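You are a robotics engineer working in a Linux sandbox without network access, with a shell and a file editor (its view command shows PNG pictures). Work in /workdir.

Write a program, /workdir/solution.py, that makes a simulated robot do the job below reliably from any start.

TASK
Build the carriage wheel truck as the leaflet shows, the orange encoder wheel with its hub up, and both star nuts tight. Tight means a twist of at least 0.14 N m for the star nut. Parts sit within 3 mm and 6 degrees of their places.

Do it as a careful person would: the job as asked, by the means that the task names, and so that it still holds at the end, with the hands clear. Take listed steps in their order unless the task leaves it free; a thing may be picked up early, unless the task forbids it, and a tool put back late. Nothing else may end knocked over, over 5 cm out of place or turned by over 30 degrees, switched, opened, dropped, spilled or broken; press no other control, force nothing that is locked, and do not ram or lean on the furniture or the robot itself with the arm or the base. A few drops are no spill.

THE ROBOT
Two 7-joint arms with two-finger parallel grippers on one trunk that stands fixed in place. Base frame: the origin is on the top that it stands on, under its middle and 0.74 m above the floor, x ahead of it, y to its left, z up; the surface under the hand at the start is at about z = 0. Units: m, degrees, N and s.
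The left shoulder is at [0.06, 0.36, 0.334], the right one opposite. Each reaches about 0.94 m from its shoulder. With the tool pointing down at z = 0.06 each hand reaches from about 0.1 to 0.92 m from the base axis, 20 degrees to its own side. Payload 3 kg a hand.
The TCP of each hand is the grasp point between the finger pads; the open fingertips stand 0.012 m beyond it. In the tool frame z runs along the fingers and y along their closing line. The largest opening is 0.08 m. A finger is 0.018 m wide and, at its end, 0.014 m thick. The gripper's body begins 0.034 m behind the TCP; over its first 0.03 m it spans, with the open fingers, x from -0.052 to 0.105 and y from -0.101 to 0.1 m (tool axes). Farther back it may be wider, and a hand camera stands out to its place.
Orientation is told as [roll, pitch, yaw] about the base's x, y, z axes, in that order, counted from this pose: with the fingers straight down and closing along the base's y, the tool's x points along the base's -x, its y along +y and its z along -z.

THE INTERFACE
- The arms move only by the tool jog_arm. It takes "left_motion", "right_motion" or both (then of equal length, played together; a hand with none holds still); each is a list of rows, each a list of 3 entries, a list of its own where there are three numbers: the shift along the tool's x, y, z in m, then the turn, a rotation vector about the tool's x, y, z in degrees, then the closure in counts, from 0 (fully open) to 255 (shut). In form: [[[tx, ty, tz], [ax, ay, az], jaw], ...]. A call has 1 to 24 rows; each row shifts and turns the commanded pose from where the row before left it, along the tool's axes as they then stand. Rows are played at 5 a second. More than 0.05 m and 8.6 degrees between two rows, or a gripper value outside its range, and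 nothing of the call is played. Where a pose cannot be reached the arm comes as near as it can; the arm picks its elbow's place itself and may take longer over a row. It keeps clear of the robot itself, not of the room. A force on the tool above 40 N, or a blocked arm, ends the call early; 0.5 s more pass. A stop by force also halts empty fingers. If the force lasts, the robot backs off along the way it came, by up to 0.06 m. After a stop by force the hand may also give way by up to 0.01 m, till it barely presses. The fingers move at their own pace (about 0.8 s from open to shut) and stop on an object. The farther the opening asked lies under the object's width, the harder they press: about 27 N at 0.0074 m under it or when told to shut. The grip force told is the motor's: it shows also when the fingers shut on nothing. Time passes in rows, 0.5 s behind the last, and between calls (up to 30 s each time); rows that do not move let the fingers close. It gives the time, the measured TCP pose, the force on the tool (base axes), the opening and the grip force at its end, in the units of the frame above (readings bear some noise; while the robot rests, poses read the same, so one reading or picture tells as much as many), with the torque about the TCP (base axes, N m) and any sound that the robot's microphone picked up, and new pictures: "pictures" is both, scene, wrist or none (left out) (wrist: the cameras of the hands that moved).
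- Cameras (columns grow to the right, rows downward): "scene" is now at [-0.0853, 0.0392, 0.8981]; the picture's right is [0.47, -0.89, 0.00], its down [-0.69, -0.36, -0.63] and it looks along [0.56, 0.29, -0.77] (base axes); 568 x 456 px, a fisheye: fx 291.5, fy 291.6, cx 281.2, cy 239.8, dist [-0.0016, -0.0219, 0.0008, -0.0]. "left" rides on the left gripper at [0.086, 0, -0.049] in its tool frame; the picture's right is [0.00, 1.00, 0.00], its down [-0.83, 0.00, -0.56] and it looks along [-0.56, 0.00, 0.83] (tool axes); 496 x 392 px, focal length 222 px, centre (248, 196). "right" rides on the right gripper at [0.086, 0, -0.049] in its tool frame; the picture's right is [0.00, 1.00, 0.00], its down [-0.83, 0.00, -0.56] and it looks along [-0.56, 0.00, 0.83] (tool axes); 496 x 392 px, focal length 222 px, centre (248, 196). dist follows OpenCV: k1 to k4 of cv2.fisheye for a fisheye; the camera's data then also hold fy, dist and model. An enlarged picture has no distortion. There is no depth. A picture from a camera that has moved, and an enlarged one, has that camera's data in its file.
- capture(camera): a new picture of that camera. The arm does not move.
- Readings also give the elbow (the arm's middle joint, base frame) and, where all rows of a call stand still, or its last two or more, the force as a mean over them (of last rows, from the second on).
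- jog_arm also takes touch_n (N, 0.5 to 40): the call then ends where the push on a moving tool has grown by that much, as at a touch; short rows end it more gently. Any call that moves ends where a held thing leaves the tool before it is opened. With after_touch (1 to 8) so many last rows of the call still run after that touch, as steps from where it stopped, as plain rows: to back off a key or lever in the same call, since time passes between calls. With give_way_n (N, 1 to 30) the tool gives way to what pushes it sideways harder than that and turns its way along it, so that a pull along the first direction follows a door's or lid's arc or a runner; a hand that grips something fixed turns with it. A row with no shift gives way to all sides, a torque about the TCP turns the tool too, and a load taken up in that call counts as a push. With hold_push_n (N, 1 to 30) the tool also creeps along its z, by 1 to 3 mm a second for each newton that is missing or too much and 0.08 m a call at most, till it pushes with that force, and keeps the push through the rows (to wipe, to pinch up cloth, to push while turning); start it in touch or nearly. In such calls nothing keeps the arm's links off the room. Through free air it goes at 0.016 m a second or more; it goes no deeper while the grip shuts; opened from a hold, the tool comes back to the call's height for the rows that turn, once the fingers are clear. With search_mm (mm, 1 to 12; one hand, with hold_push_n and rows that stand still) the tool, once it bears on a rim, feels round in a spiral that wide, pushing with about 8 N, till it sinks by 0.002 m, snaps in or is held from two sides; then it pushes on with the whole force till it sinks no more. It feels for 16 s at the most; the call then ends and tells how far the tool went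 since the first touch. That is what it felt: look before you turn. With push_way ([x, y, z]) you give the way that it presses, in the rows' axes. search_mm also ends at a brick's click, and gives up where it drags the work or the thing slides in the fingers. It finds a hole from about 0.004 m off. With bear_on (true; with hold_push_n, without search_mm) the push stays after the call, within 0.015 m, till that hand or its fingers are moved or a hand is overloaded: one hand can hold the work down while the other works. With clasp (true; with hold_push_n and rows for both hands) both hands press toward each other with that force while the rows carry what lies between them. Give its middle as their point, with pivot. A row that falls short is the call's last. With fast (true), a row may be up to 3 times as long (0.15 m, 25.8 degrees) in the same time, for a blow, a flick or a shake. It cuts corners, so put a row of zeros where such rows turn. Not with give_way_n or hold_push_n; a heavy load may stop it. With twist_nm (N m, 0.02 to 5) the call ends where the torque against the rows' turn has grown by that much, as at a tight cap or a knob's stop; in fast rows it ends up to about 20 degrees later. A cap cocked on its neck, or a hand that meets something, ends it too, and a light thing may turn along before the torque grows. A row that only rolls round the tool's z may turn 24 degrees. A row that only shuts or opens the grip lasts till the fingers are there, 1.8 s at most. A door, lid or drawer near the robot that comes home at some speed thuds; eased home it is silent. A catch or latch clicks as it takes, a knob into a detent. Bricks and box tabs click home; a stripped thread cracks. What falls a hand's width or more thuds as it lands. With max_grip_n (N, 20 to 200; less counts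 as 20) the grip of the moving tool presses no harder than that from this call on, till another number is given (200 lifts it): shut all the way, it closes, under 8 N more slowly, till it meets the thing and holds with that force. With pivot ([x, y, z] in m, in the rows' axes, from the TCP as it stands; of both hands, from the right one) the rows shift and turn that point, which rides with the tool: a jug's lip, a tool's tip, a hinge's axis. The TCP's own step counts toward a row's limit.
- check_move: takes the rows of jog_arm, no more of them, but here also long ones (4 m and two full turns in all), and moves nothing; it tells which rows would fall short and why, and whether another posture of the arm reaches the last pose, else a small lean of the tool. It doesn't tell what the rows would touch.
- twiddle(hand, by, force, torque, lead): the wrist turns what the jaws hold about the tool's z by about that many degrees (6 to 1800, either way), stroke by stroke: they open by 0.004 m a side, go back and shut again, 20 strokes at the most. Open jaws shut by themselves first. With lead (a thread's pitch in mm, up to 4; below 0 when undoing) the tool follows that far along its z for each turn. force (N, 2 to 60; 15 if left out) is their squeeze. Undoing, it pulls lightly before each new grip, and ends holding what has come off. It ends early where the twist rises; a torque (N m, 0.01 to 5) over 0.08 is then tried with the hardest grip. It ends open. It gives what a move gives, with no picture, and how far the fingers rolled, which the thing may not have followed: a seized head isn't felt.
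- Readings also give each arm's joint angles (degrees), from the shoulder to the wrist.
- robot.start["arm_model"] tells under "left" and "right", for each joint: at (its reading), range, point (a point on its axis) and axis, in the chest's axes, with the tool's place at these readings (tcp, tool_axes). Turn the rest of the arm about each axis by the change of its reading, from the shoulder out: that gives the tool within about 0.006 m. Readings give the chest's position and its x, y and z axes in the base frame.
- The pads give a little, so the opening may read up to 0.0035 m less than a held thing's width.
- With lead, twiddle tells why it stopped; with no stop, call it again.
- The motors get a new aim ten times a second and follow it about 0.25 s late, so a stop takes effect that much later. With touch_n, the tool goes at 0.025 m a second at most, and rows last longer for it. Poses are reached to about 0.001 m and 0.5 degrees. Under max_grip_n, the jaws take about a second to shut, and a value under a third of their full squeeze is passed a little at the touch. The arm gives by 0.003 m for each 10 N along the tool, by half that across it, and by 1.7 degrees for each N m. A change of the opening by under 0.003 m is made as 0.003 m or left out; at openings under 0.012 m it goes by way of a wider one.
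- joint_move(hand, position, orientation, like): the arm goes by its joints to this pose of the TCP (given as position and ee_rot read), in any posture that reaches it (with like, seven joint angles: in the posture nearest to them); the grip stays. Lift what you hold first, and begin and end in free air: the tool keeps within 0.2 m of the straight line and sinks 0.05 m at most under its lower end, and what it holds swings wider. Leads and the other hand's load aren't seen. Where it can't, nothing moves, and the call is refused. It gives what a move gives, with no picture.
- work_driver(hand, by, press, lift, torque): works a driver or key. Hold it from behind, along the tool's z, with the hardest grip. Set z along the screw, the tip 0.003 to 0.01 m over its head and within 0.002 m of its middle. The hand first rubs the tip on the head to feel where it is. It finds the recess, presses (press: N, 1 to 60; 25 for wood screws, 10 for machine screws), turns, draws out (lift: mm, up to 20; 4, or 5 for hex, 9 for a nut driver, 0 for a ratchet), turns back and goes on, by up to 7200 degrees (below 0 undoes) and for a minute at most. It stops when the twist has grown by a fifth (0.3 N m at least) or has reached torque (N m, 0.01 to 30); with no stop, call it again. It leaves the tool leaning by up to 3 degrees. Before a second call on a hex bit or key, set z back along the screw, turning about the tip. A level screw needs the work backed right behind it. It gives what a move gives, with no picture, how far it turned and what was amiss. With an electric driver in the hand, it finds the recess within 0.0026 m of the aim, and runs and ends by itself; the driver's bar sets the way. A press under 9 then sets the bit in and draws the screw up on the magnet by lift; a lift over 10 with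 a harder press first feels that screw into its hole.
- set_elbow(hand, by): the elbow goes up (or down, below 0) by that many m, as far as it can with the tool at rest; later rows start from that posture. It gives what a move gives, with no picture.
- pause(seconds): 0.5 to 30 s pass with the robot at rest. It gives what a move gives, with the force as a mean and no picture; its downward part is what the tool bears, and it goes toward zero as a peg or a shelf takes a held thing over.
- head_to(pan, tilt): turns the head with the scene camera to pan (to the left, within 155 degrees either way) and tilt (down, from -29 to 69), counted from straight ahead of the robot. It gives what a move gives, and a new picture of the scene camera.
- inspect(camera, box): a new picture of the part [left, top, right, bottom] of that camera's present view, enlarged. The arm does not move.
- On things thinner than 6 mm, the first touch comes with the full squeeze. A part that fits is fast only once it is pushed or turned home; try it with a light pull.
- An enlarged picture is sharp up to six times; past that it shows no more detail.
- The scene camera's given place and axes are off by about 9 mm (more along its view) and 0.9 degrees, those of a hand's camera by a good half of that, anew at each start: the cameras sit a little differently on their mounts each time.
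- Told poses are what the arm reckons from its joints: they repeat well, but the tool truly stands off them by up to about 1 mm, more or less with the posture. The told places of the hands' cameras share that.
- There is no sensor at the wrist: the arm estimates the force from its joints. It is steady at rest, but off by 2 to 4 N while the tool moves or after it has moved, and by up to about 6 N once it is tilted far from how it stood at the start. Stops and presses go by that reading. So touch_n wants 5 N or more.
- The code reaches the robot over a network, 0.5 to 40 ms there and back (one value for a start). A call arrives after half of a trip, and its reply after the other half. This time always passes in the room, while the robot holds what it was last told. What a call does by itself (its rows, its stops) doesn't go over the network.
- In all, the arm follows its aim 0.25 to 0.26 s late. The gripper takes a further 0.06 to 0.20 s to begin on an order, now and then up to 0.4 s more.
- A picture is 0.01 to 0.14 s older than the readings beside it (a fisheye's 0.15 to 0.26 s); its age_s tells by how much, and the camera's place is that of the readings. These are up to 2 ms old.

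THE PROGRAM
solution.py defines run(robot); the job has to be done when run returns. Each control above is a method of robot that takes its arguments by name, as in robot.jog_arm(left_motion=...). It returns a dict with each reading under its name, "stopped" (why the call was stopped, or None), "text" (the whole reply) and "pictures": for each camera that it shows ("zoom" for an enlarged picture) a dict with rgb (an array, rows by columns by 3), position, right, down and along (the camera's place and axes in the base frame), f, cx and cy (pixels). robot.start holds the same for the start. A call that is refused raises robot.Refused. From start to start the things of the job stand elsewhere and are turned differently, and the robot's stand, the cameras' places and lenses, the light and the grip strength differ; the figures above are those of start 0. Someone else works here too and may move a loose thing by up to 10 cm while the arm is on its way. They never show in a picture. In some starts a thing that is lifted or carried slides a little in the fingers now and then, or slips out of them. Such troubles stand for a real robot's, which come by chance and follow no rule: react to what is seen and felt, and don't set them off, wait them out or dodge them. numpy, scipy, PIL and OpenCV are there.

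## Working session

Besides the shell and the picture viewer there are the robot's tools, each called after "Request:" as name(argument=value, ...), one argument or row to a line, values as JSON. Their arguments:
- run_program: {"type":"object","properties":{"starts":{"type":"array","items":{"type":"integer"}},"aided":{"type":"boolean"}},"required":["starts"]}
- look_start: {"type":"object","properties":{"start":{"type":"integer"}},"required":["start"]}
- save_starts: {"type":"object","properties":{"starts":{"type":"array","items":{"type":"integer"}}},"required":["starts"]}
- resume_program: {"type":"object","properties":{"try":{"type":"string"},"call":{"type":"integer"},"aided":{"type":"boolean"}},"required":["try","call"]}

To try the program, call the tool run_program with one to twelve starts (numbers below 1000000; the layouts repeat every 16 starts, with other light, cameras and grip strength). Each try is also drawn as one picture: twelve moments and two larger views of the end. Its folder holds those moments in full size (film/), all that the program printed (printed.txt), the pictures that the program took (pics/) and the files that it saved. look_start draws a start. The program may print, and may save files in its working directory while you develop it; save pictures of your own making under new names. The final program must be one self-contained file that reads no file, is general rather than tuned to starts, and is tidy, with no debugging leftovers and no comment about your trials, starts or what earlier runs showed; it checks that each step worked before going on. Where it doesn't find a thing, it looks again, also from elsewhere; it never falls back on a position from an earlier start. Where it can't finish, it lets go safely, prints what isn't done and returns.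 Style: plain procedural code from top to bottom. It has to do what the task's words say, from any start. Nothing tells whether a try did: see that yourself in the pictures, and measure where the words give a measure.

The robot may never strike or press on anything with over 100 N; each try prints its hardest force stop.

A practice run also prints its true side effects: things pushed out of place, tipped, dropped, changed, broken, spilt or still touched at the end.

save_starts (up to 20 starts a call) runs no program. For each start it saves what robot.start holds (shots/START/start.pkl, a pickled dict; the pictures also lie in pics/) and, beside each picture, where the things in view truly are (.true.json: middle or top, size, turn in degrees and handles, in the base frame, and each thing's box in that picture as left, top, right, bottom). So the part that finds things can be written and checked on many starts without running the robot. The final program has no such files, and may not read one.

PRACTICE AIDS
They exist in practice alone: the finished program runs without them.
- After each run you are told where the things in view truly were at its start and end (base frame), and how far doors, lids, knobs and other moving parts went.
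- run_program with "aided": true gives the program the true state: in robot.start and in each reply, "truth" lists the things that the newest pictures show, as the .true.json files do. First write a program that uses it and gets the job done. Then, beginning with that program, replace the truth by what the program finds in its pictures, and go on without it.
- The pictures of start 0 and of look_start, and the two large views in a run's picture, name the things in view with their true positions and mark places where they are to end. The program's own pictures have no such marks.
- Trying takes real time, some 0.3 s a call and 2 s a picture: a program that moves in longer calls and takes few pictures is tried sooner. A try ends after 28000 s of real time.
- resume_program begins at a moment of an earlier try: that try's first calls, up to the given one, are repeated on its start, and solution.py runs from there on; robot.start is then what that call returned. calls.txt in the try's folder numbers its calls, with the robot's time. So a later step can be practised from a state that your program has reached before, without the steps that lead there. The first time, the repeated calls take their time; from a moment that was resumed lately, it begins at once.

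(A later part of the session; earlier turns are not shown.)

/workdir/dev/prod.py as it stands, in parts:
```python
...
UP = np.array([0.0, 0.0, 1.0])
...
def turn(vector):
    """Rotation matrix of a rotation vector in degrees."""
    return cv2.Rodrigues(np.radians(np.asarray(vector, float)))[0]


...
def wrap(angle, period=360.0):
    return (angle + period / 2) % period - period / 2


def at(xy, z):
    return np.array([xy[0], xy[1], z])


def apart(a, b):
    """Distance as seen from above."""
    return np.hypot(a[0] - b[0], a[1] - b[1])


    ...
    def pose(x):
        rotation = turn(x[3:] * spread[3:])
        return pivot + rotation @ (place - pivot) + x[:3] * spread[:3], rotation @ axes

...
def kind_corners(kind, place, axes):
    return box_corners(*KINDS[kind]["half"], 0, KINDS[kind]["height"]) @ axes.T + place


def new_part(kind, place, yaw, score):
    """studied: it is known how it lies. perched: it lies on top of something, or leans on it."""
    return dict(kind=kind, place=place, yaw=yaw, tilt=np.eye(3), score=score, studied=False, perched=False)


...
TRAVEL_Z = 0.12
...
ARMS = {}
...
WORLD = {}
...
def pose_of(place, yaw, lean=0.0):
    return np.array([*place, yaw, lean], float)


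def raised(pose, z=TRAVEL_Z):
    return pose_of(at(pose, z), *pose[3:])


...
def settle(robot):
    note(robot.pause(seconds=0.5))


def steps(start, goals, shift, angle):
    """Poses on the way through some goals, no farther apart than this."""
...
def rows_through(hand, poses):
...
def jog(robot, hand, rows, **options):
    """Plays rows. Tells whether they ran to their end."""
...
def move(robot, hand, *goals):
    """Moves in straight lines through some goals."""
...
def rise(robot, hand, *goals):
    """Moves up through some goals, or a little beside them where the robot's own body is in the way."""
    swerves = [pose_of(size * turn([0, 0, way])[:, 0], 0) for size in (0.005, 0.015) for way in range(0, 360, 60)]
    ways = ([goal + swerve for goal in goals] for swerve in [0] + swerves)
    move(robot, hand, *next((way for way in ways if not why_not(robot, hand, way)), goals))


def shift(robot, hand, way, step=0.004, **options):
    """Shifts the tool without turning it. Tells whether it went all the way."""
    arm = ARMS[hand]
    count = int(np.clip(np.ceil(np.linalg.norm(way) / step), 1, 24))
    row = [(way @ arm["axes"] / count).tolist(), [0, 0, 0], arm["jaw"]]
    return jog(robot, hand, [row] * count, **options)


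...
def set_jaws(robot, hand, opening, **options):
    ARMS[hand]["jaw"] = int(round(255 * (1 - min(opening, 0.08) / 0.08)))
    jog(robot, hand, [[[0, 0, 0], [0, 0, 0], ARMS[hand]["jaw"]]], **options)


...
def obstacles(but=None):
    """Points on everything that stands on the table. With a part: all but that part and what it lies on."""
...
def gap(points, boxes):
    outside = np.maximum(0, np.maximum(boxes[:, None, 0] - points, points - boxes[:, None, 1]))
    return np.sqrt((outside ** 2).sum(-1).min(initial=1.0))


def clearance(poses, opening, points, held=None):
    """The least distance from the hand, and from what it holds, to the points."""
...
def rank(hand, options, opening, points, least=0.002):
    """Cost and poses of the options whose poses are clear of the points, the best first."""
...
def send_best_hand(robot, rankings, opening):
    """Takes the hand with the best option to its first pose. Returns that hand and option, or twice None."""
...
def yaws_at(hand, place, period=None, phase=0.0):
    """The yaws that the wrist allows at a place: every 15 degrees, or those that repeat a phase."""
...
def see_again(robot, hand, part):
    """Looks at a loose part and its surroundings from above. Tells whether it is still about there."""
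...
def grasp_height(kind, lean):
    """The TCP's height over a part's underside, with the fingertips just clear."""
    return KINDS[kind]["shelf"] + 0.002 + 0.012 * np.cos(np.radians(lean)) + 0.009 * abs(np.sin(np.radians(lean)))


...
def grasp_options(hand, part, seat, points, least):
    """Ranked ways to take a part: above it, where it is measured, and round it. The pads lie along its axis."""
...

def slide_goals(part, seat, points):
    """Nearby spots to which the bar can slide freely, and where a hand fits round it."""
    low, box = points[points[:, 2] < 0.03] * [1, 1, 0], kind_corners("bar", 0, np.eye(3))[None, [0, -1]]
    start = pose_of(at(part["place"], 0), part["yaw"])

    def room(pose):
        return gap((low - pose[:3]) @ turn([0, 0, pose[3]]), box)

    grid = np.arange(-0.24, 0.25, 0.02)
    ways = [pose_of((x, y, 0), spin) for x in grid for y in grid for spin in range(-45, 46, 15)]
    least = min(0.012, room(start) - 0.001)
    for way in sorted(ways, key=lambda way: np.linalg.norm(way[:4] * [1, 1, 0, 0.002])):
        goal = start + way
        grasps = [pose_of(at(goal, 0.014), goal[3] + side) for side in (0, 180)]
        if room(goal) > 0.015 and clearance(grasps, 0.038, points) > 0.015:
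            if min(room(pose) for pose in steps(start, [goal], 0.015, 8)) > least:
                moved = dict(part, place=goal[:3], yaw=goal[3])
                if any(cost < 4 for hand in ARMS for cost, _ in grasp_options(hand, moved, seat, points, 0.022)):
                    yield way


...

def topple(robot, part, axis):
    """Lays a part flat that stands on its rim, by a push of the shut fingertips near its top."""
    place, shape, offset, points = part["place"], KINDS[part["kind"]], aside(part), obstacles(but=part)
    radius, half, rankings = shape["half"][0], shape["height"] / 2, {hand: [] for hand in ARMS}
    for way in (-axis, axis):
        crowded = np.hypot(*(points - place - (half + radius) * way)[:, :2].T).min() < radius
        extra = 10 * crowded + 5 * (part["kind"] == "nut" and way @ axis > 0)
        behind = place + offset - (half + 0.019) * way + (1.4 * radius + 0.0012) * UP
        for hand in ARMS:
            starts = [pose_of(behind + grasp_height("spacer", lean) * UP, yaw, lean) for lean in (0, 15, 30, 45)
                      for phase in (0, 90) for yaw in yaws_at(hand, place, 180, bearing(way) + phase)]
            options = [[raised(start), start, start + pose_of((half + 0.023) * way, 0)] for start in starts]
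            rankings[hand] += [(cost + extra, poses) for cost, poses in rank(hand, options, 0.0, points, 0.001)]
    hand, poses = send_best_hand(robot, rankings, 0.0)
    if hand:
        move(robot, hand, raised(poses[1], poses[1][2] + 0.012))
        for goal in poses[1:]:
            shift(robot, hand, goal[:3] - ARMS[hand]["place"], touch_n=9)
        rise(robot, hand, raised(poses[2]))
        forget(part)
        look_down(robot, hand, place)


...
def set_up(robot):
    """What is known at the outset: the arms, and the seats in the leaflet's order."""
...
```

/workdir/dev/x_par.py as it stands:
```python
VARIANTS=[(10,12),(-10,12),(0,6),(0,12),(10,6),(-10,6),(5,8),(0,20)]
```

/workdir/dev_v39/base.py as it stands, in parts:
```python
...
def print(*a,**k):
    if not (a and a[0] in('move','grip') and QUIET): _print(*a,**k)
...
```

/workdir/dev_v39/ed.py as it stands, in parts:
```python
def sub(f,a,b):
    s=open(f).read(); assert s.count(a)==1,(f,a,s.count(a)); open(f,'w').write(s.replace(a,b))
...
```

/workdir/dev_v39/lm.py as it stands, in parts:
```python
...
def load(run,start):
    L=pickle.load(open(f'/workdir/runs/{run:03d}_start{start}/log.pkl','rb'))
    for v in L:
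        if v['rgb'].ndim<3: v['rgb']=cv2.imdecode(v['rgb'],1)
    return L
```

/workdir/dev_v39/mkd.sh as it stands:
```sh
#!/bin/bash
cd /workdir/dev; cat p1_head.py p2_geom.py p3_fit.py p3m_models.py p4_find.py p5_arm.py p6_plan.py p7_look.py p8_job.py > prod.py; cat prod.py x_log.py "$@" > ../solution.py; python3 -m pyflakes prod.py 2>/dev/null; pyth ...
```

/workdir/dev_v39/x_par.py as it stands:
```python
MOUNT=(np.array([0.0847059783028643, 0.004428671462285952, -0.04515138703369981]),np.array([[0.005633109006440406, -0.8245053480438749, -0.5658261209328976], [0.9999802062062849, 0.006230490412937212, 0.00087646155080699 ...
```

```bash
cd /workdir; cp dev/prod.py solution.py; cat $(ls -d runs/*_start101 | tail -1)/printed.txt | cut -c1-250; cat dev/x_tight.py
```

```text
0.08 lean 0 depth 0.006 True [4.5, -0.3, 16.3]  way [-40. -10.   0.  30.] miss [ 9.  3.  0. -9.]
0.08 lean 0 depth 0.006 True [-0.4, 1.4, 14.2]  way [ 11. -23.   0. -21.] miss [-4. 12.  0. 12.]
0.08 lean 15 depth 0.006 True [4.0, -3.5, 15.0]  way [-16.   8.   0.  18.] miss [  9.  -3.   0. -11.]
0.08 lean 15 depth 0.006 True [0.3, 0.8, 14.6]  way [ 11. -17.   0. -19.] miss [-5. -0.  0. 11.]
0.06 lean 0 depth 0.006 True [2.6, -4.1, 16.1]  way [-15.  20.   0.  19.] miss [  9. -10.   0. -11.]
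0.06 lean 0 depth 0.006 True [-3.1, 1.0, 17.5]  way [ 11. -10.   0. -19.] miss [-9.  9.  0. 15.]
0.08 lean 0 depth 0.008 True [2.6, -3.7, 22.3]  way [-11.  11.   0.  15.] miss [ 6. -4.  0. -8.]
0.08 lean 0 depth 0.008 True [-4.5, 4.9, 21.5]  way [ 14. -16.   0. -22.] miss [-11.  13.   0.  18.]
0.08 lean 0 depth 0.004 True [2.9, -2.1, 10.3]  way [-9.  7.  0. 12.] miss [ 6. -5.  0. -8.]
0.08 lean 0 depth 0.004 True [-2.0, 2.3, 11.6]  way [ 14. -15.   0. -22.] miss [-7. 11.  0. 13.]
0.08 lean 30 depth 0.006 True [1.6, -0.6, 18.2]  way [-13.   9.   0.  17.] miss [ 2. -4.  0. -7.]
0.08 lean 30 depth 0.006 True [-0.2, 1.2, 15.9]  way [ 18. -16.   0. -23.] miss [-5.  4.  0. 11.]
0.08 lean 0 depth 0.006 True [2.8, -2.0, 17.1]  way [-15.  16.   0.  19.] miss [ 5. -6.  0. -9.]
0.08 lean 0 depth 0.006 True [-3.7, 0.6, 18.5]  way [ 15. -14.   0. -21.] miss [-7.  9.  0. 12.]


def test_nut(robot,seat):
    hand,height,(_,start,end)=go_over_nut(robot,seat);arm=ARMS[hand]
    move(robot,hand,raised(start,start[2]+0.02));settle(robot)
    aim(robot,hand,np.zeros(3),start[:3]+0.018*UP,0.0004);shift(robot,hand,-0.018*UP,touch_n=9);settle(robot)
    def yaw():
        nut=new_part("nut",seat_place(seat),0.0,1.0);see_part(robot,hand,nut,0.003);return nut['yaw']
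    def m(): return np.array(note(robot.pause(seconds=0.5))[hand+'_moment'])[2]
    def stroke(deg):
        out=[]
        for i in range(deg):
            jog(robot,hand,[[[0,0,0],(-UP@arm['axes']*2.0).tolist(),arm['jaw']]]);out.append(m())
        return np.array(out)
    free=stroke(3).mean();move(robot,hand,start);settle(robot)
    y0=yaw();grip(robot,hand,'nut',200);g=ST['last'][hand+'_finger_force'];ms=[]
    for i in range(20):
        ms.append(stroke(1)[0]-free)
        if ms[-1]>0.2: break
    set_jaws(robot,hand,open_width('nut'));move(robot,hand,start);settle(robot);y1=yaw()
    print('TEST grip',g,'twist',np.round(ms,2),'nut turned %.1f'%wrap(y1-y0,STAR))
    rise(robot,hand,raised(arm['pose']))
_job=_run
def _run(robot):
    _job(robot)
    for seat in WORLD['seats'][-2:]: persist(robot,test_nut,seat)
    persist(robot,withdraw)
```

```bash
cd /workdir/dev; cat t_plan.py; python3 -c "
import json;d=json.load(open('layouts.json'));print(type(d),len(d));print(json.dumps(d[0] if isinstance(d,list) else list(d.items())[0])[:900])"; cat p7_look.py
```

```text
import os;os.environ['OMP_NUM_THREADS']='1'
exec(open('prod.py').read())
class R: start=dict(pictures=dict(left=None,right=None))
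note=lambda r:r
set_up(R)
for s in WORLD['seats'][:5]: s['filled']=True
for name,plate,lf,p in (('36',((0.295,0.107,0),88),((0.555,-0.04),-4),(0.461,0.144,0)),('39',((0.267,0.057,0),92),((0.568,0.163),-5),(0.4525,0.085,0))):
    WORLD['plate']=(np.array(plate[0]),plate[1]);WORLD['leaflet']=(at(lf[0],0)-turn([0,0,lf[1]])[:,0]*0.092,lf[1])
    part=new_part('spacer',np.array(p),0,3);WORLD['loose']=[part]
    for lw in (0,.005,.01,.015):
        WORLD['leeway']=lw
        print(name,lw,aside(part).round(4),[(h,[(round(c,1),o[-1][3:].round().tolist()) for c,o in grasp_options(h,part,WORLD['seats'][5],obstacles(but=part),0.002)[:3]]) for h in ARMS])
<class 'dict'> 16
["0", [{"name": "truck plate", "centre": [0.318, 0.087, 0.038], "size": [0.24, 0.08, 0.076], "yaw": -88.0, "tilt": 0, "foot_top_z": [0.0, 0.076]}, {"name": "grooved wheel", "centre": [0.435, 0.226, 0.009], "size": [0.052, 0.052, 0.018], "yaw": 141.0, "tilt": 0, "foot_top_z": [0.0, 0.018]}, {"name": "brass spacer", "centre": [0.501, -0.175, 0.005], "size": [0.018, 0.018, 0.01], "yaw": -76.0, "tilt": 0, "foot_top_z": [0.0, 0.01], "box": [273, 41, 289, 59]}, {"name": "grooved wheel", "centre": [0.3, -0.136, 0.009], "size": [0.052, 0.052, 0.018], "yaw": -40.0, "tilt": 0, "foot_top_z": [0.0, 0.018]}, {"name": "encoder wheel", "centre": [0.282, -0.368, 0.013], "size": [0.037, 0.037, 0.025], "yaw": 124.0, "tilt": 0, "foot_top_z": [0.0, 0.025]}, {"name": "keeper bar", "centre": [0.446, -0.015, 0.005], "size": [0.196, 0.026, 0.01], "yaw": 113.0, "tilt": 0, "foot_top_z": [0.0, 0.01], "box": [339, 


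# ---------------------------------------------------------------- looking for things

def take_stock(top):
    """Replaces what is known of the loose parts by what a top view shows."""
    sure, eye = cv2.erode(top["seen"].astype(np.uint8), np.ones((41, 41)), borderValue=0), top["eye"]

    def in_line(place, z):
        """Where the line of sight through a part with its underside here meets one with its underside at z."""
        return at(eye + (place - eye) * (eye[2] - 0.01 - z) / (eye[2] - 0.01 - place[2]), z)

    def covered(part):
        ends = [-0.08, 0, 0.08] if part["kind"] == "bar" else [0]
        points = in_line(part["place"], 0) + np.outer(ends, turn([0, 0, part["yaw"]])[:, 0])
        pixels = ((points[:, :2] - top["corner"]) * 1000).astype(int)
        return ((pixels >= 0) & (pixels < sure.shape)).all() and sure[tuple(pixels.T)].all()

    def mounted(part):
        return any(seat["filled"] and seat["kind"] == part["kind"] and
                   apart(in_line(part["place"], seat["z"]), seat_place(seat)) < KINDS[seat["kind"]]["half"][0] + 0.005
                   for seat in WORLD["seats"])

    found = []
    for part in find_parts(top, "wheel" in WORLD["dropped"]):
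        on_table = part["place"][0] > -0.02 and apart(part["place"], (0, 0)) > 0.055
        if on_table and not mounted(part) and not behind_leaflet(WORLD["leaflet"], eye, part["place"]):
            places = [in_line(part["place"], z) for z in (0.062, 0.042, PLATE_TOP, 0.0)]
            part["place"] = next(place for place in places if support(place) > place[2] - 0.001)
            if part["place"][2] == 0 or part["kind"] in WORLD["dropped"]:
                found.append(part)
    WORLD["loose"] = found + [old for old in WORLD["loose"] if not covered(old) and not any(
        new["kind"] == old["kind"] and apart(new["place"], old["place"]) < 0.02 for new in found)]
    return found


def survey(robot):
    """Looks over the whole table with the head camera."""
    for hand in ARMS:
        park(robot, hand)

    def head_view(picture):
        return dict({key: picture[key] for key in ("rgb", "f", "cx", "cy", "dist") if key in picture},
                    place=np.array(picture["position"]) + WORLD["head_error"],
                    axes=np.array([picture["right"], picture["down"], picture["along"]]).T)

    whole, views = head_view(note(robot.head_to(pan=0, tilt=66))["pictures"]["scene"]), []
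    for xs in ((-0.08, 0.3), (0.24, 0.66)):
        for ys in ((-0.6, -0.16), (-0.22, 0.22), (0.16, 0.6)):
            pixels = project(whole, [(x, y, 0) for x in xs for y in ys]).clip(0, whole["rgb"].shape[1::-1])
            box = [int(edge) for edge in (*pixels.min(0), *pixels.max(0))]
            views.append(head_view(robot.inspect(camera="scene", box=box)["pictures"]["zoom"]))
    top = top_view(views, -0.06, 0.68, -0.58, 0.58)
    WORLD["leaflet"] = find_leaflet(top) or WORLD["leaflet"]
    for place, yaw in plates_in(top):
        move_plate(place, yaw, 0.012)
    take_stock(top)


def plates_in(top):
    return [plate for plate in find_plates(top) if not behind_leaflet(WORLD["leaflet"], top["eye"], plate[0])]


def move_plate(place, yaw, tolerance=0.0):
    """Notes where the plate is, keeping the names of its ends."""
    old_place, old_yaw = WORLD["plate"] or (place, yaw)
    if WORLD["plate"] is None or apart(place, old_place) + 0.002 * abs(wrap(yaw - old_yaw, 180)) >= tolerance:
        WORLD.update(plate=(place, old_yaw + wrap(yaw - old_yaw, 180)), measured_by=None)


def go_above(robot, hand, spot, stands):
    """Takes a hand camera above a spot, at one of some heights and leans, to another pose each time.

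    Tells whether it got there.
    """
    options = [[pose_of(at(spot, z), yaw, lean)] for z, lean in stands for yaw in yaws_at(hand, spot)]
    if not go_to_best(robot, hand, rank(hand, options, 0.08, obstacles())):
        return False
    settle(robot)
    shun(hand, ARMS[hand]["pose"])
    return True


def look_down(robot, hand, spot):
    """Looks round a spot with a hand camera."""
    x, y = spot[:2]
    if not go_above(robot, hand, spot, [(0.22, 15), (0.22, 30), (0.3, 15), (0.3, 30)]):
        return
    views = [hand_view(robot, hand), hand_view(robot, hand, box_corners(0.1, 0.1, 0, 0.02) + [x, y, 0])]
    top = top_view(views, max(-0.06, x - 0.3), x + 0.3, max(-0.6, y - 0.3), min(0.6, y + 0.3))
    for place, yaw in plates_in(top):
        move_plate(place, yaw, 0.02)
    take_stock(top)


def look_about(robot, is_found):
    """Looks with the hand cameras, also where the arms hide the table from the head, until a thing is found."""
    for spot in ((0.34, 0.47), (0.34, -0.47), (0.2, -0.1), (0.2, 0.1), (0.42, 0.25), (0.42, -0.25)):
        if not is_found():
            hand = "left" if spot[1] > 0 else "right"
            use(robot, hand)
            look_down(robot, hand, spot)


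def plate_views(hand):
    """Poses with the camera over the plate, and the whole plate in its picture."""
    place, plate_yaw = WORLD["plate"]
    options = []
    for skew, lean, z in [(s, lean, z) for s in (0, -20, 20, -45, 45) for lean in (0, 15, 30) for z in (0.135, 0.17)]:
        for yaw in yaws_at(hand, place, 180, plate_yaw + 90 + skew):
            axes = tool_axes(yaw, lean)
            eye = place - turn([0, 0, yaw])[:, 0] * (0.033 - 0.002 * lean)
            pose = pose_of(at(eye - axes @ ARMS[hand]["mount"][0], z), yaw, lean)
            options.append((strain(hand, pose) + abs(skew) / 15 + 10 * z, [pose]))
    return sorted((option for option in options if option[0] < np.inf), key=first)


def see_plate(robot, hand):
    """Goes over the plate and measures where it is."""
    for _ in range(4):
        if not go_to_best(robot, hand, plate_views(hand)):
            raise Trouble("the plate is out of reach")
        settle(robot)
        old, yaw = WORLD["plate"]
        view = hand_view(robot, hand, box_corners(0.125, 0.045, 0, 0.014) @ turn([0, 0, yaw]).T + old, 12)
        patches = find_plates(top_view([view], old[0] - 0.2, old[0] + 0.2, old[1] - 0.2, old[1] + 0.2))
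        for place, yaw in [(old, yaw)] + patches:
            place, axes, _ = fit_pose([(view, plate_model(rough=True))], place, turn([0, 0, yaw]),
                                      [0.01, 0.01, 1e-5, 1e-4, 1e-4, 3], (20, 8))
            place, axes, _ = fit_pose([(view, plate_model())], at(place, 0.0), axes,
                                      [0.005, 0.005, 0.001, 1e-4, 1e-4, 2], (6, 3, 3))
            ends, sides = (edge_share(view, plate_model(ends, not ends), place, axes) for ends in (True, False))
            if ends > 0.15 and sides > 0.25:
                move_plate(place, bearing(axes[:, 0]))
                if apart(place, old) < 0.012:
                    WORLD["measured_by"] = hand
                    return
                break
        else:
            shun(hand, ARMS[hand]["pose"])
            patches = [patch for patch in patches if apart(patch[0], old) < 0.15]
            if patches:
                move_plate(*patches[0])
            else:
                look_down(robot, hand, old)
    raise Trouble("the plate could not be measured")


def plate_stays(robot, hand):
    """Whether the plate's edges are still where they were measured."""
    place, yaw = WORLD["plate"]
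    return fit_pose([(hand_view(robot, hand), plate_model(rough=True))], place, turn([0, 0, yaw]),
                    [0.002, 0.002, 0.001, 1e-4, 1e-4, 0.5], (5, 3))[2] > 0.25


def fit_part(view, model, poses, reach, perched):
    """Fits a part, from the likeliest of some trial poses at one height. Only a perched one may tilt or rise."""
    eye, place = view["place"], poses[0][0]
    pixels = int(np.clip(reach * view["f"] / np.linalg.norm(place - eye), 4, 90))
    start, axes = slide_onto_edges(view, model, poses, pixels)
    start = eye + (start - eye) * (place - eye)[2] / (start - eye)[2]
    if perched:
        return fit_pose([(view, model)], start, axes, [0.01, 0.01, 0.01, 10, 10, 4], (16, 10, 6, 3, 3))
    return fit_pose([(view, model)], start, axes, [0.003, 0.003, 0.0004, 1e-4, 1e-4, 4], (12, 6, 3, 3))


def move_part(part, place, axes):
    yaw = bearing(axes[:, 0])
    part.update(place=place, yaw=yaw, tilt=axes @ turn([0, 0, -yaw]))


def see_part(robot, hand, part, reach):
    """Measures a part that is within reach of its known place. Tells whether it is there."""
    kind, place, axes = part["kind"], part["place"], part_axes(part)
    view = hand_view(robot, hand, kind_corners(kind, place, axes), 6 + 1000 * reach)
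    spins = {"nut": np.arange(0, 51, 5.7), "bar": np.arange(-3, 3.1, 0.5)}.get(kind, [0])
    poses = [(place, axes @ turn([0, 0, spin])) for spin in spins]
    place, axes, share = fit_part(view, KINDS[kind]["model"], poses, reach, part["perched"])
    seen = share > (0.7 if kind == "bar" else 0.45)
    if seen:
        move_part(part, place, axes)
    return seen


def upright_fits(view, part):
    """Fits of a part as lying flat and as perched on something: share, place, axes, and whether it is perched."""
    shape, place = KINDS[part["kind"]], part["place"]
    spins = {"nut": np.arange(0, 51, 10.3), "bar": np.arange(-3, 3.1, 1.5)}.get(part["kind"], [0])
    for angle, perched in ((0, False), (0, True), (12, True), (24, True), (36, True)):
        tilts = [turn(angle * turn([0, 0, part["yaw"] + way])[:, 0]) for way in range(0, 360 if angle else 1, 45)]
        lifted = place + shape["half"][0] * np.sin(np.radians(angle)) * UP
        poses = [(lifted, tilt @ turn([0, 0, part["yaw"] + spin])) for tilt in tilts for spin in spins]
        found, axes, share = fit_part(view, shape["model"], poses, 0.012, perched)
        if not perched or found[2] > place[2] + 0.002:
            yield share - 0.1 * perched, found, axes, perched


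def overturned_fits(view, part):
    """Fits of a part as lying on its side or upside down: share, the middle of its widest piece, and its axis.

    The rough outline is fitted in a smaller picture, where it fits more easily and so counts for less.
    """
    kind, shape = part["kind"], KINDS[part["kind"]]
    small = dict(rgb=cv2.resize(view["rgb"], None, fx=0.5, fy=0.5, interpolation=cv2.INTER_AREA), f=view["f"] / 2,
                 cx=view["cx"] / 2, cy=view["cy"] / 2, place=view["place"], axes=view["axes"], tool=view["tool"])
    for angle in shape["rests"]:
        sin, cos = np.sin(np.radians(angle)), np.cos(np.radians(angle))
        middle = np.mean(shape["drums"][0][1:]) * UP
        height = max(radius * sin + (middle[2] - high) * cos for radius, _, high in shape["drums"])
        yaws = range(0, 51, 6) if angle == 180 else range(0, 360, 10)
        turns = [turn([0, 0, yaw]) @ turn([0, angle, 0]) for yaw in yaws]
        poses = [(part["place"] + height * UP - axes @ middle, axes) for axes in turns]
        rough = angle < 180
        sight = (small, outline_model(kind)) if rough else (view, shape["model"])
        place, axes, share = fit_part(*sight, poses, shape["half"][0] + 0.003, False)
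        yield share - 0.15 * rough, place + axes @ middle, axes[:, 2]


def forget(part):
    WORLD["loose"] = [other for other in WORLD["loose"] if other is not part]


def see_again(robot, hand, part):
    """Looks at a loose part and its surroundings from above. Tells whether it is still about there."""
    (x, y, _), span = part["place"], 0.2 if part["kind"] == "bar" else 0.13
    found = take_stock(top_view([hand_view(robot, hand)], x - span, x + span, y - span, y + span))
    forget(part)
    for new in found:
        if new["kind"] == part["kind"] and apart(new["place"], (x, y)) < 0.025:
            forget(new)
            if not part["perched"]:
                part.update(place=new["place"], yaw=new["yaw"], score=new["score"])
            break
    if not see_part(robot, hand, part, 0.01):
        return False
    WORLD["loose"].append(part)
    return True


def see_held(robot, hand):
    """Measures how the part sits in the fingers. Tells whether that could be made out."""
    arm, held = ARMS[hand], ARMS[hand]["held"]
    check_grip(hand)
    shape = KINDS[held["kind"]]
    corners = kind_corners(held["kind"], held["place"], held["axes"])
    view = hand_view(robot, hand, corners @ arm["axes"].T + arm["place"], 12)
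    view.update(place=arm["mount"][0], axes=arm["mount"][1], tool=(np.zeros(3), np.eye(3), arm["opening"]))
    sight, middle = (view, shape["model"]), (0, 0, shape["height"] / 2)
    spin = 3 if held["kind"] == "nut" else 0.5
    snug, wide = [0.0005, 0.001, 0.0005, 0.1, 0.5, spin], [0.002, 0.001, 0.002, 0.1, 3, spin]
    place, axes, share = fit_pose([sight], held["place"], held["axes"], snug, (8, 4, 3), middle)
    if share < 0.8 * held["share"]:
        centre = held["place"] + held["axes"] @ middle
        tilts = [turn([0, tilt, 0]) @ held["axes"] for tilt in range(-24, 25, 3)]
        trials = [(centre + depth * (centre - view["place"]) - tilted @ middle, tilted)
                  for tilted in tilts for depth in np.arange(-0.06, 0.1, 0.02)]
        slid = fit_pose([sight], *slide_onto_edges(*sight, trials, 70), wide, (10, 6, 3, 3), middle)
        if slid[2] > max(share + 0.15, 0.7 * held["share"]):
            place, axes, share = slid
    if share > 0.4:
        held.update(place=place, axes=axes, share=share)
    return share > 0.4


def upright_lean(held):
    """The lean of the tool at which the held part is upright."""
    return np.degrees(np.arctan2(held["axes"][0, 2], -held["axes"][2, 2]))


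def see_seat(robot, hand, seat):
    """How far above its seat a part is on its stud, or None if it is not there."""
    see_plate(robot, hand)
    place, yaw = seat_place(seat), WORLD["plate"][1]
    corners = kind_corners(seat["kind"], place, turn([0, 0, yaw]))
    view = hand_view(robot, hand, np.vstack([corners, corners + (STUD_TOP - seat["z"]) * UP]), 6)
    spins = np.arange(0, 51, 8.5) if seat["kind"] == "nut" else [0]
    fits = [fit_pose([(view, KINDS[seat["kind"]]["model"])], place + z * UP, turn([0, 0, yaw + spin]),
                     [0.0004, 0.0004, 0.001, 0.3, 0.3, 4], (6, 3))
            for z in np.arange(0, STUD_TOP - seat["z"] + 0.002, 0.002) for spin in spins]
    best, _, share = max(fits, key=lambda fit: fit[2] - 2 * (fit[0][2] - place[2]))
    return best[2] - place[2] if share > 0.35 else None
```

```bash
cd /workdir/dev; cat > t_push.py <<'E'
import os,sys,json,time;os.environ['OMP_NUM_THREADS']='1'
exec(open('prod.py').read())
class R: start=dict(pictures=dict(left=None,right=None))
note=lambda r:r
L=json.load(open('layouts.json'))
def world(k,shift=(0,0)):
    set_up(R)
    for s in WORLD['seats'][:7]: s['filled']=True
    T=L[str(k)];get=lambda n:[t for t in T if t['name']==n]
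    p=get('truck plate')[0];WORLD['plate']=(at(p['centre'],0),p['yaw'])
    l=get('leaflet')[0];yaw=l['yaw']+90
    WORLD['leaflet']=(at(l['centre'],0)-turn([0,0,yaw])[:,0]*0.092,yaw)
    b=get('keeper bar')[0];bar=new_part('bar',at(b['centre'],0)+at(shift,0),b['yaw']%180,3)
    WORLD['loose']=[bar]+[new_part('nut',at(t['centre'],0),0,3) for t in get('star nut')]
    return bar,WORLD['seats'][7]
def graspable(bar,seat): return any(grasp_options(h,bar,seat,obstacles(but=bar),0.012) for h in ARMS)
def drag(part,seat):
    points=obstacles(but=part)
    for count,way in zip(range(25),slide_goals(part,seat,points)):
        for hand in ARMS:
            presses=[pose_of(at(part["place"],0.008+grasp_height("bar",lean)),yaw,lean) for lean in (0,15,30) for yaw in yaws_at(hand,part["place"],180,part["yaw"]+90)]
            if rank(hand,[[raised(p),p,p+way] for p in presses],0.06,points,0.006): return way
def push(part,seat):
    points=obstacles(but=part)
    low, box = points[points[:, 2] < 0.03] * [1, 1, 0], kind_corners("bar", 0, np.eye(3))[None, [0, -1]]
    start = pose_of(at(part["place"], 0), part["yaw"])
    def room(pose): return gap((low - pose[:3]) @ turn([0, 0, pose[3]]), box)
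    least = min(0.012, room(start) - 0.001)
    def can(a,b,off,opening):
        if min(room(p) for p in steps(a,[b],0.015,8))<=least: return False
        for hand in ARMS:
            opts=[]
            for lean in (-15,0,15,30):
                for yaw in yaws_at(hand,a,180,a[3]+90):
                    p,q=(pose_of(at(e[:3]+turn([0,0,e[3]])@off,grasp_height('bar',lean)),yaw+e[3]-a[3],lean) for e in (a,b))
                    opts.append([raised(p),p,q])
            if rank(hand,opts,opening,points,0.004): return True
        return False
    ways=[(x,y,s) for x in np.arange(-12,13)*0.02 for y in np.arange(-7,8)*0.02 for s in range(-45,46,15) if abs(s)<=760*abs(y)]
    for x,y,s in sorted(ways,key=lambda w:abs(w[0])+abs(w[1])+0.002*abs(w[2])+0.05*(w[0]*w[1]!=0)):
        mid=start+pose_of(turn([0,0,start[3]])@[x,0,0],0);goal=mid+pose_of(turn([0,0,start[3]+s/2])@[0,y,0],s)
        grasps = [pose_of(at(goal, 0.014), goal[3] + side) for side in (0, 180)]
        if room(goal) > 0.015 and clearance(grasps, 0.038, points) > 0.015:
            if (not x or can(start,mid,np.array([-np.sign(x)*0.116,0,0]),0)) and (not y or can(mid,goal,np.array([0,-np.sign(y)*0.026,0]),0.06)):
                moved = dict(part, place=goal[:3], yaw=goal[3])
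                if any(cost < 4 for hand in ARMS for cost, _ in grasp_options(hand, moved, seat, points, 0.022)): return np.round([x,y,s],2)
if __name__=='__main__':
  for k in range(16):
    bar,seat=world(k)
    if graspable(bar,seat): print(k,'grasp');continue
    t=time.time();d=drag(bar,seat);t1=time.time();p=push(bar,seat)
    print(k,'drag',None if d is None else d.round(2)[[0,1,3]],'%.1fs'%(t1-t),'push',p,'%.1fs'%(time.time()-t1),flush=True)
E
python3 t_push.py
```

```text
0 drag [ -0.02  -0.06 -15.  ] 0.2s push [-0.1  0.   0. ] 0.1s
1 grasp
2 drag [ 0.04 -0.02 15.  ] 0.1s push [-0.06  0.    0.  ] 0.1s
3 grasp
4 grasp
5 drag [-2.e-02 -2.e-02 -3.e+01] 0.3s push [0.12 0.   0.  ] 0.2s
6 drag [-0.04 -0.02  0.  ] 0.1s push [0.   0.06 0.  ] 0.1s
7 drag [-0.   -0.14 15.  ] 0.3s push [-0.16  0.    0.  ] 0.2s
8 grasp
9 drag [-0.   -0.12 30.  ] 0.7s push [0.2 0.  0. ] 0.4s
10 grasp
11 grasp
12 drag [-0.04 -0.16  0.  ] 0.8s push [-0.16  0.04  0.  ] 0.9s
13 grasp
14 grasp
15 drag [-0.02 -0.08 15.  ] 0.2s push [-0.1  0.   0. ] 0.1s
```

```bash
cd /workdir/dev; cat > t_push2.py <<'E'
exec(open('t_push.py').read().split("if __name__")[0])
rng=np.random.default_rng(int(sys.argv[1]));n=0;cnt={}
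t0=time.time()
while time.time()-t0<420:
    k=int(rng.integers(16));a=rng.uniform(0,2*np.pi);s=rng.uniform(0.03,0.1)*np.array([np.cos(a),np.sin(a)])
    bar,seat=world(k,s);pts=obstacles(but=bar);low=pts[pts[:,2]<0.03]*[1,1,0]
    r=gap((low-bar['place'])@turn([0,0,bar['yaw']]),kind_corners("bar",0,np.eye(3))[None,[0,-1]])
    e,ly=WORLD['leaflet'];q=(bar['place']-e)@turn([0,0,ly])
    if r<0.005 or (q[0]>0 and abs(q[1])<0.22): continue
    if graspable(bar,seat): key='grasp'
    else:
        d,p=drag(bar,seat),push(bar,seat);key=(d is not None,p is not None)
        if key!=(True,True): print(k,s.round(3),'room %.3f'%r,key,None if d is None else d.round(2)[[0,1,3]],p,flush=True)
    cnt[key]=cnt.get(key,0)+1
print(cnt)
E
(python3 t_push2.py 1 > /tmp/p1.txt 2>&1 &) ; python3 t_push2.py 2; sleep 20; cat /tmp/p1.txt
```

```text
5 [ 0.008 -0.052] room 0.010 (True, False) [ -0.02  -0.02 -15.  ] None
6 [ 0.039 -0.046] room 0.014 (False, True) None [0.12 0.   0.  ]
7 [0.042 0.016] room 0.012 (True, False) [-0.02 -0.16  0.  ] None
4 [0.072 0.066] room 0.015 (False, True) None [-0.16  0.    0.  ]
0 [-0.03   0.075] room 0.010 (True, False) [ -0.    -0.12 -15.  ] None
0 [0.014 0.085] room 0.016 (True, False) [ -0.04  -0.14 -15.  ] None
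2 [-0.021 -0.022] room 0.007 (True, False) [ 0.02 -0.04  0.  ] None
6 [ 0.041 -0.078] room 0.015 (False, True) None [0.16 0.   0.  ]
6 [ 0.043 -0.066] room 0.013 (False, True) None [0.14 0.   0.  ]
12 [ 0.062 -0.022] room 0.006 (False, False) None None
11 [ 0.075 -0.009] room 0.011 (True, False) [-0.06  0.02 15.  ] None
5 [0.05  0.081] room 0.010 (False, True) None [0.1 0.  0. ]
0 [ 0.049 -0.019] room 0.022 (False, True) None [-0.08  0.    0.  ]
1 [ 0.064 -0.023] room 0.011 (True, False) [-0.08  0.02  0.  ] None
9 [0.034 0.048] room 0.012 (False, True) None [-0.2   0.06  0.  ]
4 [ 0.072 -0.025] room 0.009 (False, False) None None
{(True, True): 124, 'grasp': 91, (True, False): 7, (False, True): 7, (False, False): 2}
7 [ 0.038 -0.012] room 0.014 (True, False) [-0.02 -0.12 15.  ] None
8 [ 0.012 -0.072] room 0.032 (True, False) [-0.    0.08 15.  ] None
7 [ 0.043 -0.057] room 0.006 (False, False) None None
5 [ 0.047 -0.001] room 0.015 (False, True) None [0.14 0.   0.  ]
9 [0.034 0.028] room 0.017 (False, True) None [0.24 0.   0.  ]
12 [ 0.048 -0.   ] room 0.021 (False, False) None None
7 [0.032 0.033] room 0.013 (True, False) [-0.02 -0.18 15.  ] None
12 [ 0.061 -0.013] room 0.008 (False, False) None None
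1 [0.07  0.068] room 0.007 (False, True) None [0.16 0.02 0.  ]
7 [-0.     0.037] room 0.007 (True, False) [ 0.02 -0.18  0.  ] None
15 [-0.014  0.078] room 0.011 (True, False) [-0.   -0.16 15.  ] None
4 [ 0.062 -0.053] room 0.017 (False, True) None [-0.04  0.    0.  ]
1 [ 0.063 -0.001] room 0.012 (True, False) [-0.08 -0.    0.  ] None
0 [-0.032  0.035] room 0.007 (True, False) [ -0.    -0.08 -15.  ] None
10 [0.046 0.075] room 0.012 (True, False) [ -0.    -0.02 -15.  ] None
{(True, False): 8, (True, True): 106, 'grasp': 81, (False, False): 3, (False, True): 4}
```

```bash
cd /workdir/dev; cat ed.py; cat > e50.py <<'E'
s=open('p8_job.py').read()
a=s.index("def slide_goals(");b=s.index("def topple(")
new='''def lying(part):
    return pose_of(at(part["place"], 0), part["yaw"])


def carried(pose, before, after):
    """Where a pose gets to if it moves along with something."""
    spin = after[3] - before[3]
    return pose_of(after[:3] + turn([0, 0, spin]) @ (pose - before)[:3], pose[3] + spin, pose[4])


def slides():
    """The slides of the bar in its own axes, the surest first: cost, way, and where the open fingers bear on it.

    They push it from behind where the way allows that. For other ways they have to press on its top and drag it.
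    """
    grid, found = np.arange(-12, 13) * 0.02, []
    for x, y, spin in [(x, y, spin) for x in grid for y in grid for spin in range(-45, 46, 15) if x or y]:
        way, cost = pose_of(turn([0, 0, spin / 2]) @ (x, y, 0), spin), 4 * np.linalg.norm((x, y, 0.002 * spin))
        found.append((cost + 2, way, 0.008 * UP))
        if x * y == 0 and abs(spin) <= 600 * abs(y):
            found.append((cost, way, -np.sign((x, y, 0)) * (0.158, 0.028, 0)))
    return sorted(found, key=first)


def slide_goals(part, seat, points):
    """Nearby spots to which the bar can slide freely, and where a hand fits round it: cost, spot, fingers' place."""
    low, box = points[points[:, 2] < 0.03] * [1, 1, 0], kind_corners("bar", 0, np.eye(3))[None, [0, -1]]

    def room(pose):
        return gap((low - pose[:3]) @ turn([0, 0, pose[3]]), box)

    start = lying(part)
    least = min(0.012, room(start) - 0.001)
    for cost, way, fingers in slides():
        goal = carried(way, np.zeros(5), start)
        grasps = [pose_of(at(goal, 0.014), goal[3] + side) for side in (0, 180)]
        if room(goal) > 0.015 and clearance(grasps, 0.038, points) > 0.015:
            if min(room(pose) for pose in steps(start, [goal], 0.015, 8)) > least:
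                moved = dict(part, place=goal[:3], yaw=goal[3])
                if any(option[0] < 4 for hand in ARMS for option in grasp_options(hand, moved, seat, points, 0.022)):
                    yield cost, goal, start[:3] + turn([0, 0, start[3]]) @ fingers


def slide_options(part, seat):
    """For each hand, ranked ways to slide the bar: above it, above the fingers' place, down there, and the end."""
    points, start, rankings = obstacles(but=part), lying(part), {hand: [] for hand in ARMS}
    for _, (extra, goal, fingers) in zip(range(40), slide_goals(part, seat, points)):
        for hand in ARMS:
            downs = [pose_of(fingers + grasp_height("bar", lean) * UP, yaw, lean)
                     for lean in (-15, 0, 15) for yaw in yaws_at(hand, start, 180, start[3] + 90)]
            options = [[pose_of(at(start, TRAVEL_Z), *down[3:]), raised(down), down, carried(down, start, goal)]
                       for down in downs]
            rankings[hand] += [(cost + extra, poses) for cost, poses in rank(hand, options, 0.08, points, 0.005)]
    return rankings


def slide_bar(robot, part, seat):
    """Slides the bar out of a place that is too narrow for the hand. Tells whether it tried."""
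    hand, poses = send_best_hand(robot, slide_options(part, seat), 0.08)
    if not hand:
        return False
    settle(robot)
    arm, planned = ARMS[hand], lying(part)
    if not see_again(robot, hand, part):
        return True
    seen = pose_of(at(part["place"], 0), planned[3] + wrap(part["yaw"] - planned[3], 180))
    _, above, down, end = (carried(pose, planned, seen) for pose in poses)
    if apart(down, poses[2]) < 0.015 and rank(hand, [[above, down, end]], 0.08, obstacles(but=part)):
        on_top = apart(down, seen) < 0.01
        move(robot, hand, above, raised(down, down[2] + 0.012))
        touched = not shift(robot, hand, -(0.018 if on_top else 0.012) * UP, touch_n=7)
        if touched == on_top:
            if on_top:
                shift(robot, hand, -0.006 * UP)
            path = steps(arm["pose"], [raised(end, arm["pose"][2])], max(0.004, apart(end, down) / 22), 3)
            jog(robot, hand, rows_through(hand, path), touch_n=20)
            slid = carried(seen, down, arm["pose"])
            part.update(place=at(slid, 0), yaw=slid[3])
        shift(robot, hand, 0.012 * UP)
        rise(robot, hand, raised(arm["pose"]))
    return True


'''
open('p8_job.py','w').write(s[:a]+new+s[b:])
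E
python3 e50.py; ./mkd.sh; cp /workdir/dev_v39/prod.py ../solution.py; awk 'length>120' prod.py
cat > t_push3.py <<'E'
exec(open('t_push.py').read().split("def drag")[0])
def best(bar,seat):
    t=time.time();r=slide_options(bar,seat);t=time.time()-t
    o=[(c,h,p) for h in r for c,p in r[h]]
    if not o: return None,'none %.1fs'%t
    c,h,p=min(o,key=first);d=apart(p[0],p[1]);style='drag' if d<0.01 else 'side' if d<0.05 else 'end'
    return style,'%s %s cost %.1f way %.0f spin %.0f lean %.0f yaw %.0f n %d %.1fs'%(style,h,c,1000*apart(p[2],p[3]),p[3][3]-p[2][3],p[2][4],p[2][3],len(o),t)
if len(sys.argv)==1:
    for k in range(16):
        bar,seat=world(k)
        print(k,'grasp' if graspable(bar,seat) else best(bar,seat)[1],flush=True)
else:
    rng=np.random.default_rng(int(sys.argv[1]));cnt={};t0=time.time()
    while time.time()-t0<float(sys.argv[2]):
        k=int(rng.integers(16));a=rng.uniform(0,2*np.pi);s=rng.uniform(0.03,0.1)*np.array([np.cos(a),np.sin(a)])
        bar,seat=world(k,s);pts=obstacles(but=bar);low=pts[pts[:,2]<0.03]*[1,1,0]
        r=gap((low-bar['place'])@turn([0,0,bar['yaw']]),kind_corners("bar",0,np.eye(3))[None,[0,-1]])
        e,ly=WORLD['leaflet'];q=(bar['place']-e)@turn([0,0,ly])
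        if r<0.005 or (q[0]>0 and abs(q[1])<0.22): continue
        for lw in (0,0.005,0.01,0.015):
            WORLD['leeway']=lw
            key,text=('grasp','') if graspable(bar,seat) else best(bar,seat)
            if key: break
        if lw: print(k,s.round(3),'room %.3f'%r,'leeway',lw,key,text,flush=True)
        cnt[key,lw]=cnt.get((key,lw),0)+1
    print(cnt)
E
python3 t_push3.py
```

```text
def sub(f,a,b):
    s=open(f).read(); assert s.count(a)==1,(f,a,s.count(a)); open(f,'w').write(s.replace(a,b))
def between(f,a,b,new):
    s=open(f).read(); i=s.index(a); j=s.index(b,i) if b else len(s); open(f,'w').write(s[:i]+new+s[j:])
1863 prod.py
0 drag right cost 2.8 way 57 spin -15 lean 0 yaw 23 n 250 4.1s
1 grasp
2 end left cost 2.4 way 60 spin 0 lean -15 yaw -173 n 280 4.6s
3 grasp
4 grasp
5 drag left cost 3.0 way 28 spin -30 lean 0 yaw 1 n 308 3.8s
6 end left cost 1.4 way 60 spin 0 lean 0 yaw 11 n 180 3.1s
7 drag left cost 4.3 way 141 spin 15 lean 15 yaw -17 n 134 4.2s
8 grasp
9 end right cost 2.3 way 200 spin 0 lean 15 yaw 9 n 206 4.7s
10 grasp
11 grasp
12 drag left cost 3.7 way 221 spin 15 lean 0 yaw -4 n 156 5.0s
13 grasp
14 grasp
15 end left cost 1.7 way 100 spin 0 lean 15 yaw -14 n 230 4.3s
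```

```bash
cd /workdir/dev; cat > t_push4.py <<'E'
exec(open('t_push.py').read().split("def drag")[0])
for k in (0,2,5,6,7,9,12,15):
    bar,seat=world(k);points=obstacles(but=bar);start=lying(bar);res={}
    for _,(extra,goal,fingers) in zip(range(40),slide_goals(bar,seat,points)):
        d=apart(fingers,start);style='drag' if d<0.01 else 'side' if d<0.05 else 'end'
        for name,f,op in [(style,fingers,0.08)]+([('shut',start[:3]+(fingers-start[:3])*0.118/0.158,0.0)] if style=='end' else []):
            for hand in ARMS:
                downs=[pose_of(f+grasp_height("bar",lean)*UP,yaw,lean) for lean in (-15,0,15) for yaw in yaws_at(hand,start,180,start[3]+90)]
                options=[[pose_of(at(start,TRAVEL_Z),*down[3:]),raised(down),down,carried(down,start,goal)] for down in downs]
                for c,p in rank(hand,options,op,points,0.005):
                    e=(round(c+extra,1),hand[0],round(1000*apart(p[2],p[3])),round(p[2][4]),round(1000*clearance(steps(p[0],p,0.025,15),op,points)))
                    res[name]=min(res.get(name,(99,)),e)
    print(k,res,flush=True)
E
python3 t_push4.py
```

```text
0 {'shut': (np.float64(2.2), 'r', 100, 15, 14), 'drag': (np.float64(2.8), 'r', 57, 0, 32)}
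2 {'end': (np.float64(2.4), 'l', 60, -15, 13), 'shut': (np.float64(1.9), 'r', 60, 15, 19), 'drag': (np.float64(3.2), 'l', 45, 0, 27)}
5 {'end': (np.float64(3.3), 'r', 120, 0, 7), 'shut': (np.float64(1.2), 'r', 120, 0, 20), 'drag': (np.float64(3.0), 'l', 28, 0, 33)}
6 {'side': (np.float64(1.6), 'l', 60, -15, 22), 'end': (np.float64(1.4), 'l', 60, 0, 15), 'shut': (np.float64(1.1), 'l', 60, 0, 18), 'drag': (np.float64(2.8), 'l', 45, 0, 33)}
7 {'shut': (np.float64(5.1), 'l', 160, 15, 5), 'drag': (np.float64(4.3), 'l', 141, 15, 19)}
9 {'end': (np.float64(2.3), 'r', 200, 15, 20), 'shut': (np.float64(2.5), 'r', 200, 15, 17), 'drag': (np.float64(3.5), 'r', 146, 0, 15)}
12 {'drag': (np.float64(3.7), 'l', 221, 0, 15)}
15 {'end': (np.float64(1.7), 'l', 100, 15, 25), 'shut': (np.float64(1.7), 'l', 100, 15, 26), 'drag': (np.float64(3.5), 'r', 100, 0, 18)}
```

```bash
cd /workdir/dev; cat > e51.py <<'E'
from ed import *
f='p8_job.py'
sub(f,'cost, way, and where the open fingers bear on it.','cost, way, and where the fingertips bear on it.')
sub(f,'(0.158, 0.028, 0)','(0.118, 0.028, 0)')
sub(f,'''def slide_goals(''','''def slide_opening(bar, fingers):
    """Shut fingers push an end of the bar, and open ones bear on its side or its top."""
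    return 0.0 if apart(bar, fingers) > 0.1 else 0.08


def slide_goals(''')
sub(f,'''            rankings[hand] += [(cost + extra, poses) for cost, poses in rank(hand, options, 0.08, points, 0.005)]
''','''            ranked = rank(hand, options, slide_opening(start, fingers), points, 0.005)
            rankings[hand] += [(cost + extra, poses) for cost, poses in ranked]
''')
sub(f,'''    if apart(down, poses[2]) < 0.015 and rank(hand, [[above, down, end]], 0.08, obstacles(but=part)):
        on_top = apart(down, seen) < 0.01
''','''    opening, on_top = slide_opening(seen, down), apart(seen, down) < 0.01
    if apart(down, poses[2]) < 0.015 and rank(hand, [[above, down, end]], opening, obstacles(but=part)):
        set_jaws(robot, hand, opening)
''')
E
PYTHONPATH=. python3 e51.py; ./mkd.sh; cp /workdir/dev_v39/prod.py ../solution.py; awk 'length>120' prod.py; python3 t_push3.py; cat x_res.py; grep -n "slide" x_log.py; cat mkd.sh
```

```text
1870 prod.py
0 end right cost 2.2 way 100 spin 0 lean 15 yaw 23 n 266 4.2s
1 grasp
2 end right cost 1.9 way 60 spin 0 lean 15 yaw 7 n 300 4.2s
3 grasp
4 grasp
5 end right cost 1.2 way 120 spin 0 lean 0 yaw 1 n 308 5.1s
6 end left cost 1.1 way 60 spin 0 lean 0 yaw 11 n 198 4.2s
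7 drag left cost 4.3 way 141 spin 15 lean 15 yaw -17 n 144 5.6s
8 grasp
9 end right cost 2.5 way 200 spin 0 lean 15 yaw 9 n 204 7.0s
10 grasp
11 grasp
12 drag left cost 3.7 way 221 spin 15 lean 0 yaw -4 n 156 6.8s
13 grasp
14 grasp
15 end left cost 1.7 way 100 spin 0 lean 15 yaw -14 n 226 6.1s
_sv=survey
def survey(robot):
    if not ST.get('res'):
        ST['res']=1
        for s in WORLD['seats'][:FILLED]: s['filled']=s['done']=True
        WORLD['dropped']|=set(DROPPED)
    return _sv(robot)
_fl=fill
def fill(robot,seat):
    i=[k for k,s in enumerate(WORLD['seats']) if s is seat][0]
    if FILLED<=i<UPTO: _fl(robot,seat)
_run2=run
def run(robot):
    if not all(h in (robot.start.get('pictures') or {}) for h in SIDE):
        robot.start['pictures']={h:robot.capture(camera=h)['pictures'][h] for h in SIDE}
    _run2(robot)
56:_ctx('slide_bar',lambda r,rb,p,s:dbg('slid to',p['place']*1000,p['yaw']))
#!/bin/bash
cd /workdir/dev; cat p1_head.py p2_geom.py p3_fit.py p3m_models.py p4_find.py p5_arm.py p6_plan.py p7_look.py p8_job.py > prod.py; cat prod.py x_log.py "$@" > ../solution.py; python3 -m pyflakes prod.py 2>/dev/null; python3 -c "import ast;ast.parse(open('/workdir/solution.py').read())"; wc -l prod.py
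```

```bash
cd /workdir/dev; (python3 t_push3.py 1 480 > /tmp/p1.txt 2>&1 &) ; python3 t_push3.py 2 480; sleep 45; cat /tmp/p1.txt
```

```text
{('side', 0): 22, ('end', 0): 45, ('grasp', 0): 57, ('drag', 0): 23}
7 [ 0.043 -0.057] room 0.006 leeway 0.005 drag drag left cost 6.4 way 100 spin 0 lean 0 yaw -17 n 60 5.5s
3 [0.056 0.001] room 0.012 leeway 0.005 side side left cost 4.6 way 60 spin 0 lean -15 yaw 21 n 64 2.4s
{('drag', 0): 19, ('end', 0): 44, ('grasp', 0): 53, ('side', 0): 21, ('drag', 0.005): 1, ('side', 0.005): 1}
```

```bash
cd /workdir/dev; echo 'FILLED=7;UPTO=10;DROPPED=[]' > x_par.py; ./mkd.sh x_par.py x_tight.py x_res.py
```

```text
1870 prod.py
```

Request:
resume_program(
  try="040_start101",
  call=424,
)

```text
start 101: the program ran to its end; ended at 1165 s after 568 calls; force stops 0; side effects: none; picture: runs/045_start101/film.png
truly, at the start (base frame, m): truck plate middle [0.239, -0.049, 0.038], turned 91.0 degrees; brass spacer middle [0.315, -0.141, 0.005], turned 28.0 degrees; grooved wheel middle [0.497, 0.137, 0.009], turned -36.0 degrees; brass spacer middle [0.381, -0.211, 0.005], turned 86.0 degrees; brass spacer middle [0.348, -0.082, 0.005], turned -162.0 degrees; grooved wheel middle [0.281, -0.25, 0.009], turned 2.0 degrees; encoder wheel middle [0.409, -0.309, 0.013], turned -125.0 degrees; keeper bar middle [0.404, -0.019, 0.005], turned -89.0 degrees; star nut middle [0.3, 0.252, 0.008], turned -88.0 degrees; star nut middle [0.44, -0.191, 0.008], turned -120.0 degrees; leaflet middle [0.615, -0.153, 0.133], turned -79.0 degrees
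truly, at the end (base frame, m): truck plate middle [0.238, -0.05, 0.038], turned 91.0 degrees; brass spacer middle [0.236, 0.03, 0.047], turned -38.0 degrees; grooved wheel middle [0.24, -0.13, 0.033], turned -64.0 degrees; grooved wheel middle [0.237, 0.03, 0.033], turned 29.0 degrees; keeper bar middle [0.237, -0.05, 0.057], turned -89.0 degrees; star nut middle [0.237, 0.03, 0.071], turned -89.0 degrees; star nut middle [0.239, -0.13, 0.071], turned -47.0 degrees; eyelet bar middle [0.42, 0.85, 0.014], turned -96.0 degrees
1077 The truck is built and both star nuts are tight.
1121 TEST grip 35.3 twist [0.15 0.05 0.2 ] nut turned -0.1
1158 TEST grip 34.5 twist [0.57] nut turned -0.1
real 888 cpu 42 pics 87 checks 32 calls 566 elbow 0.47
```

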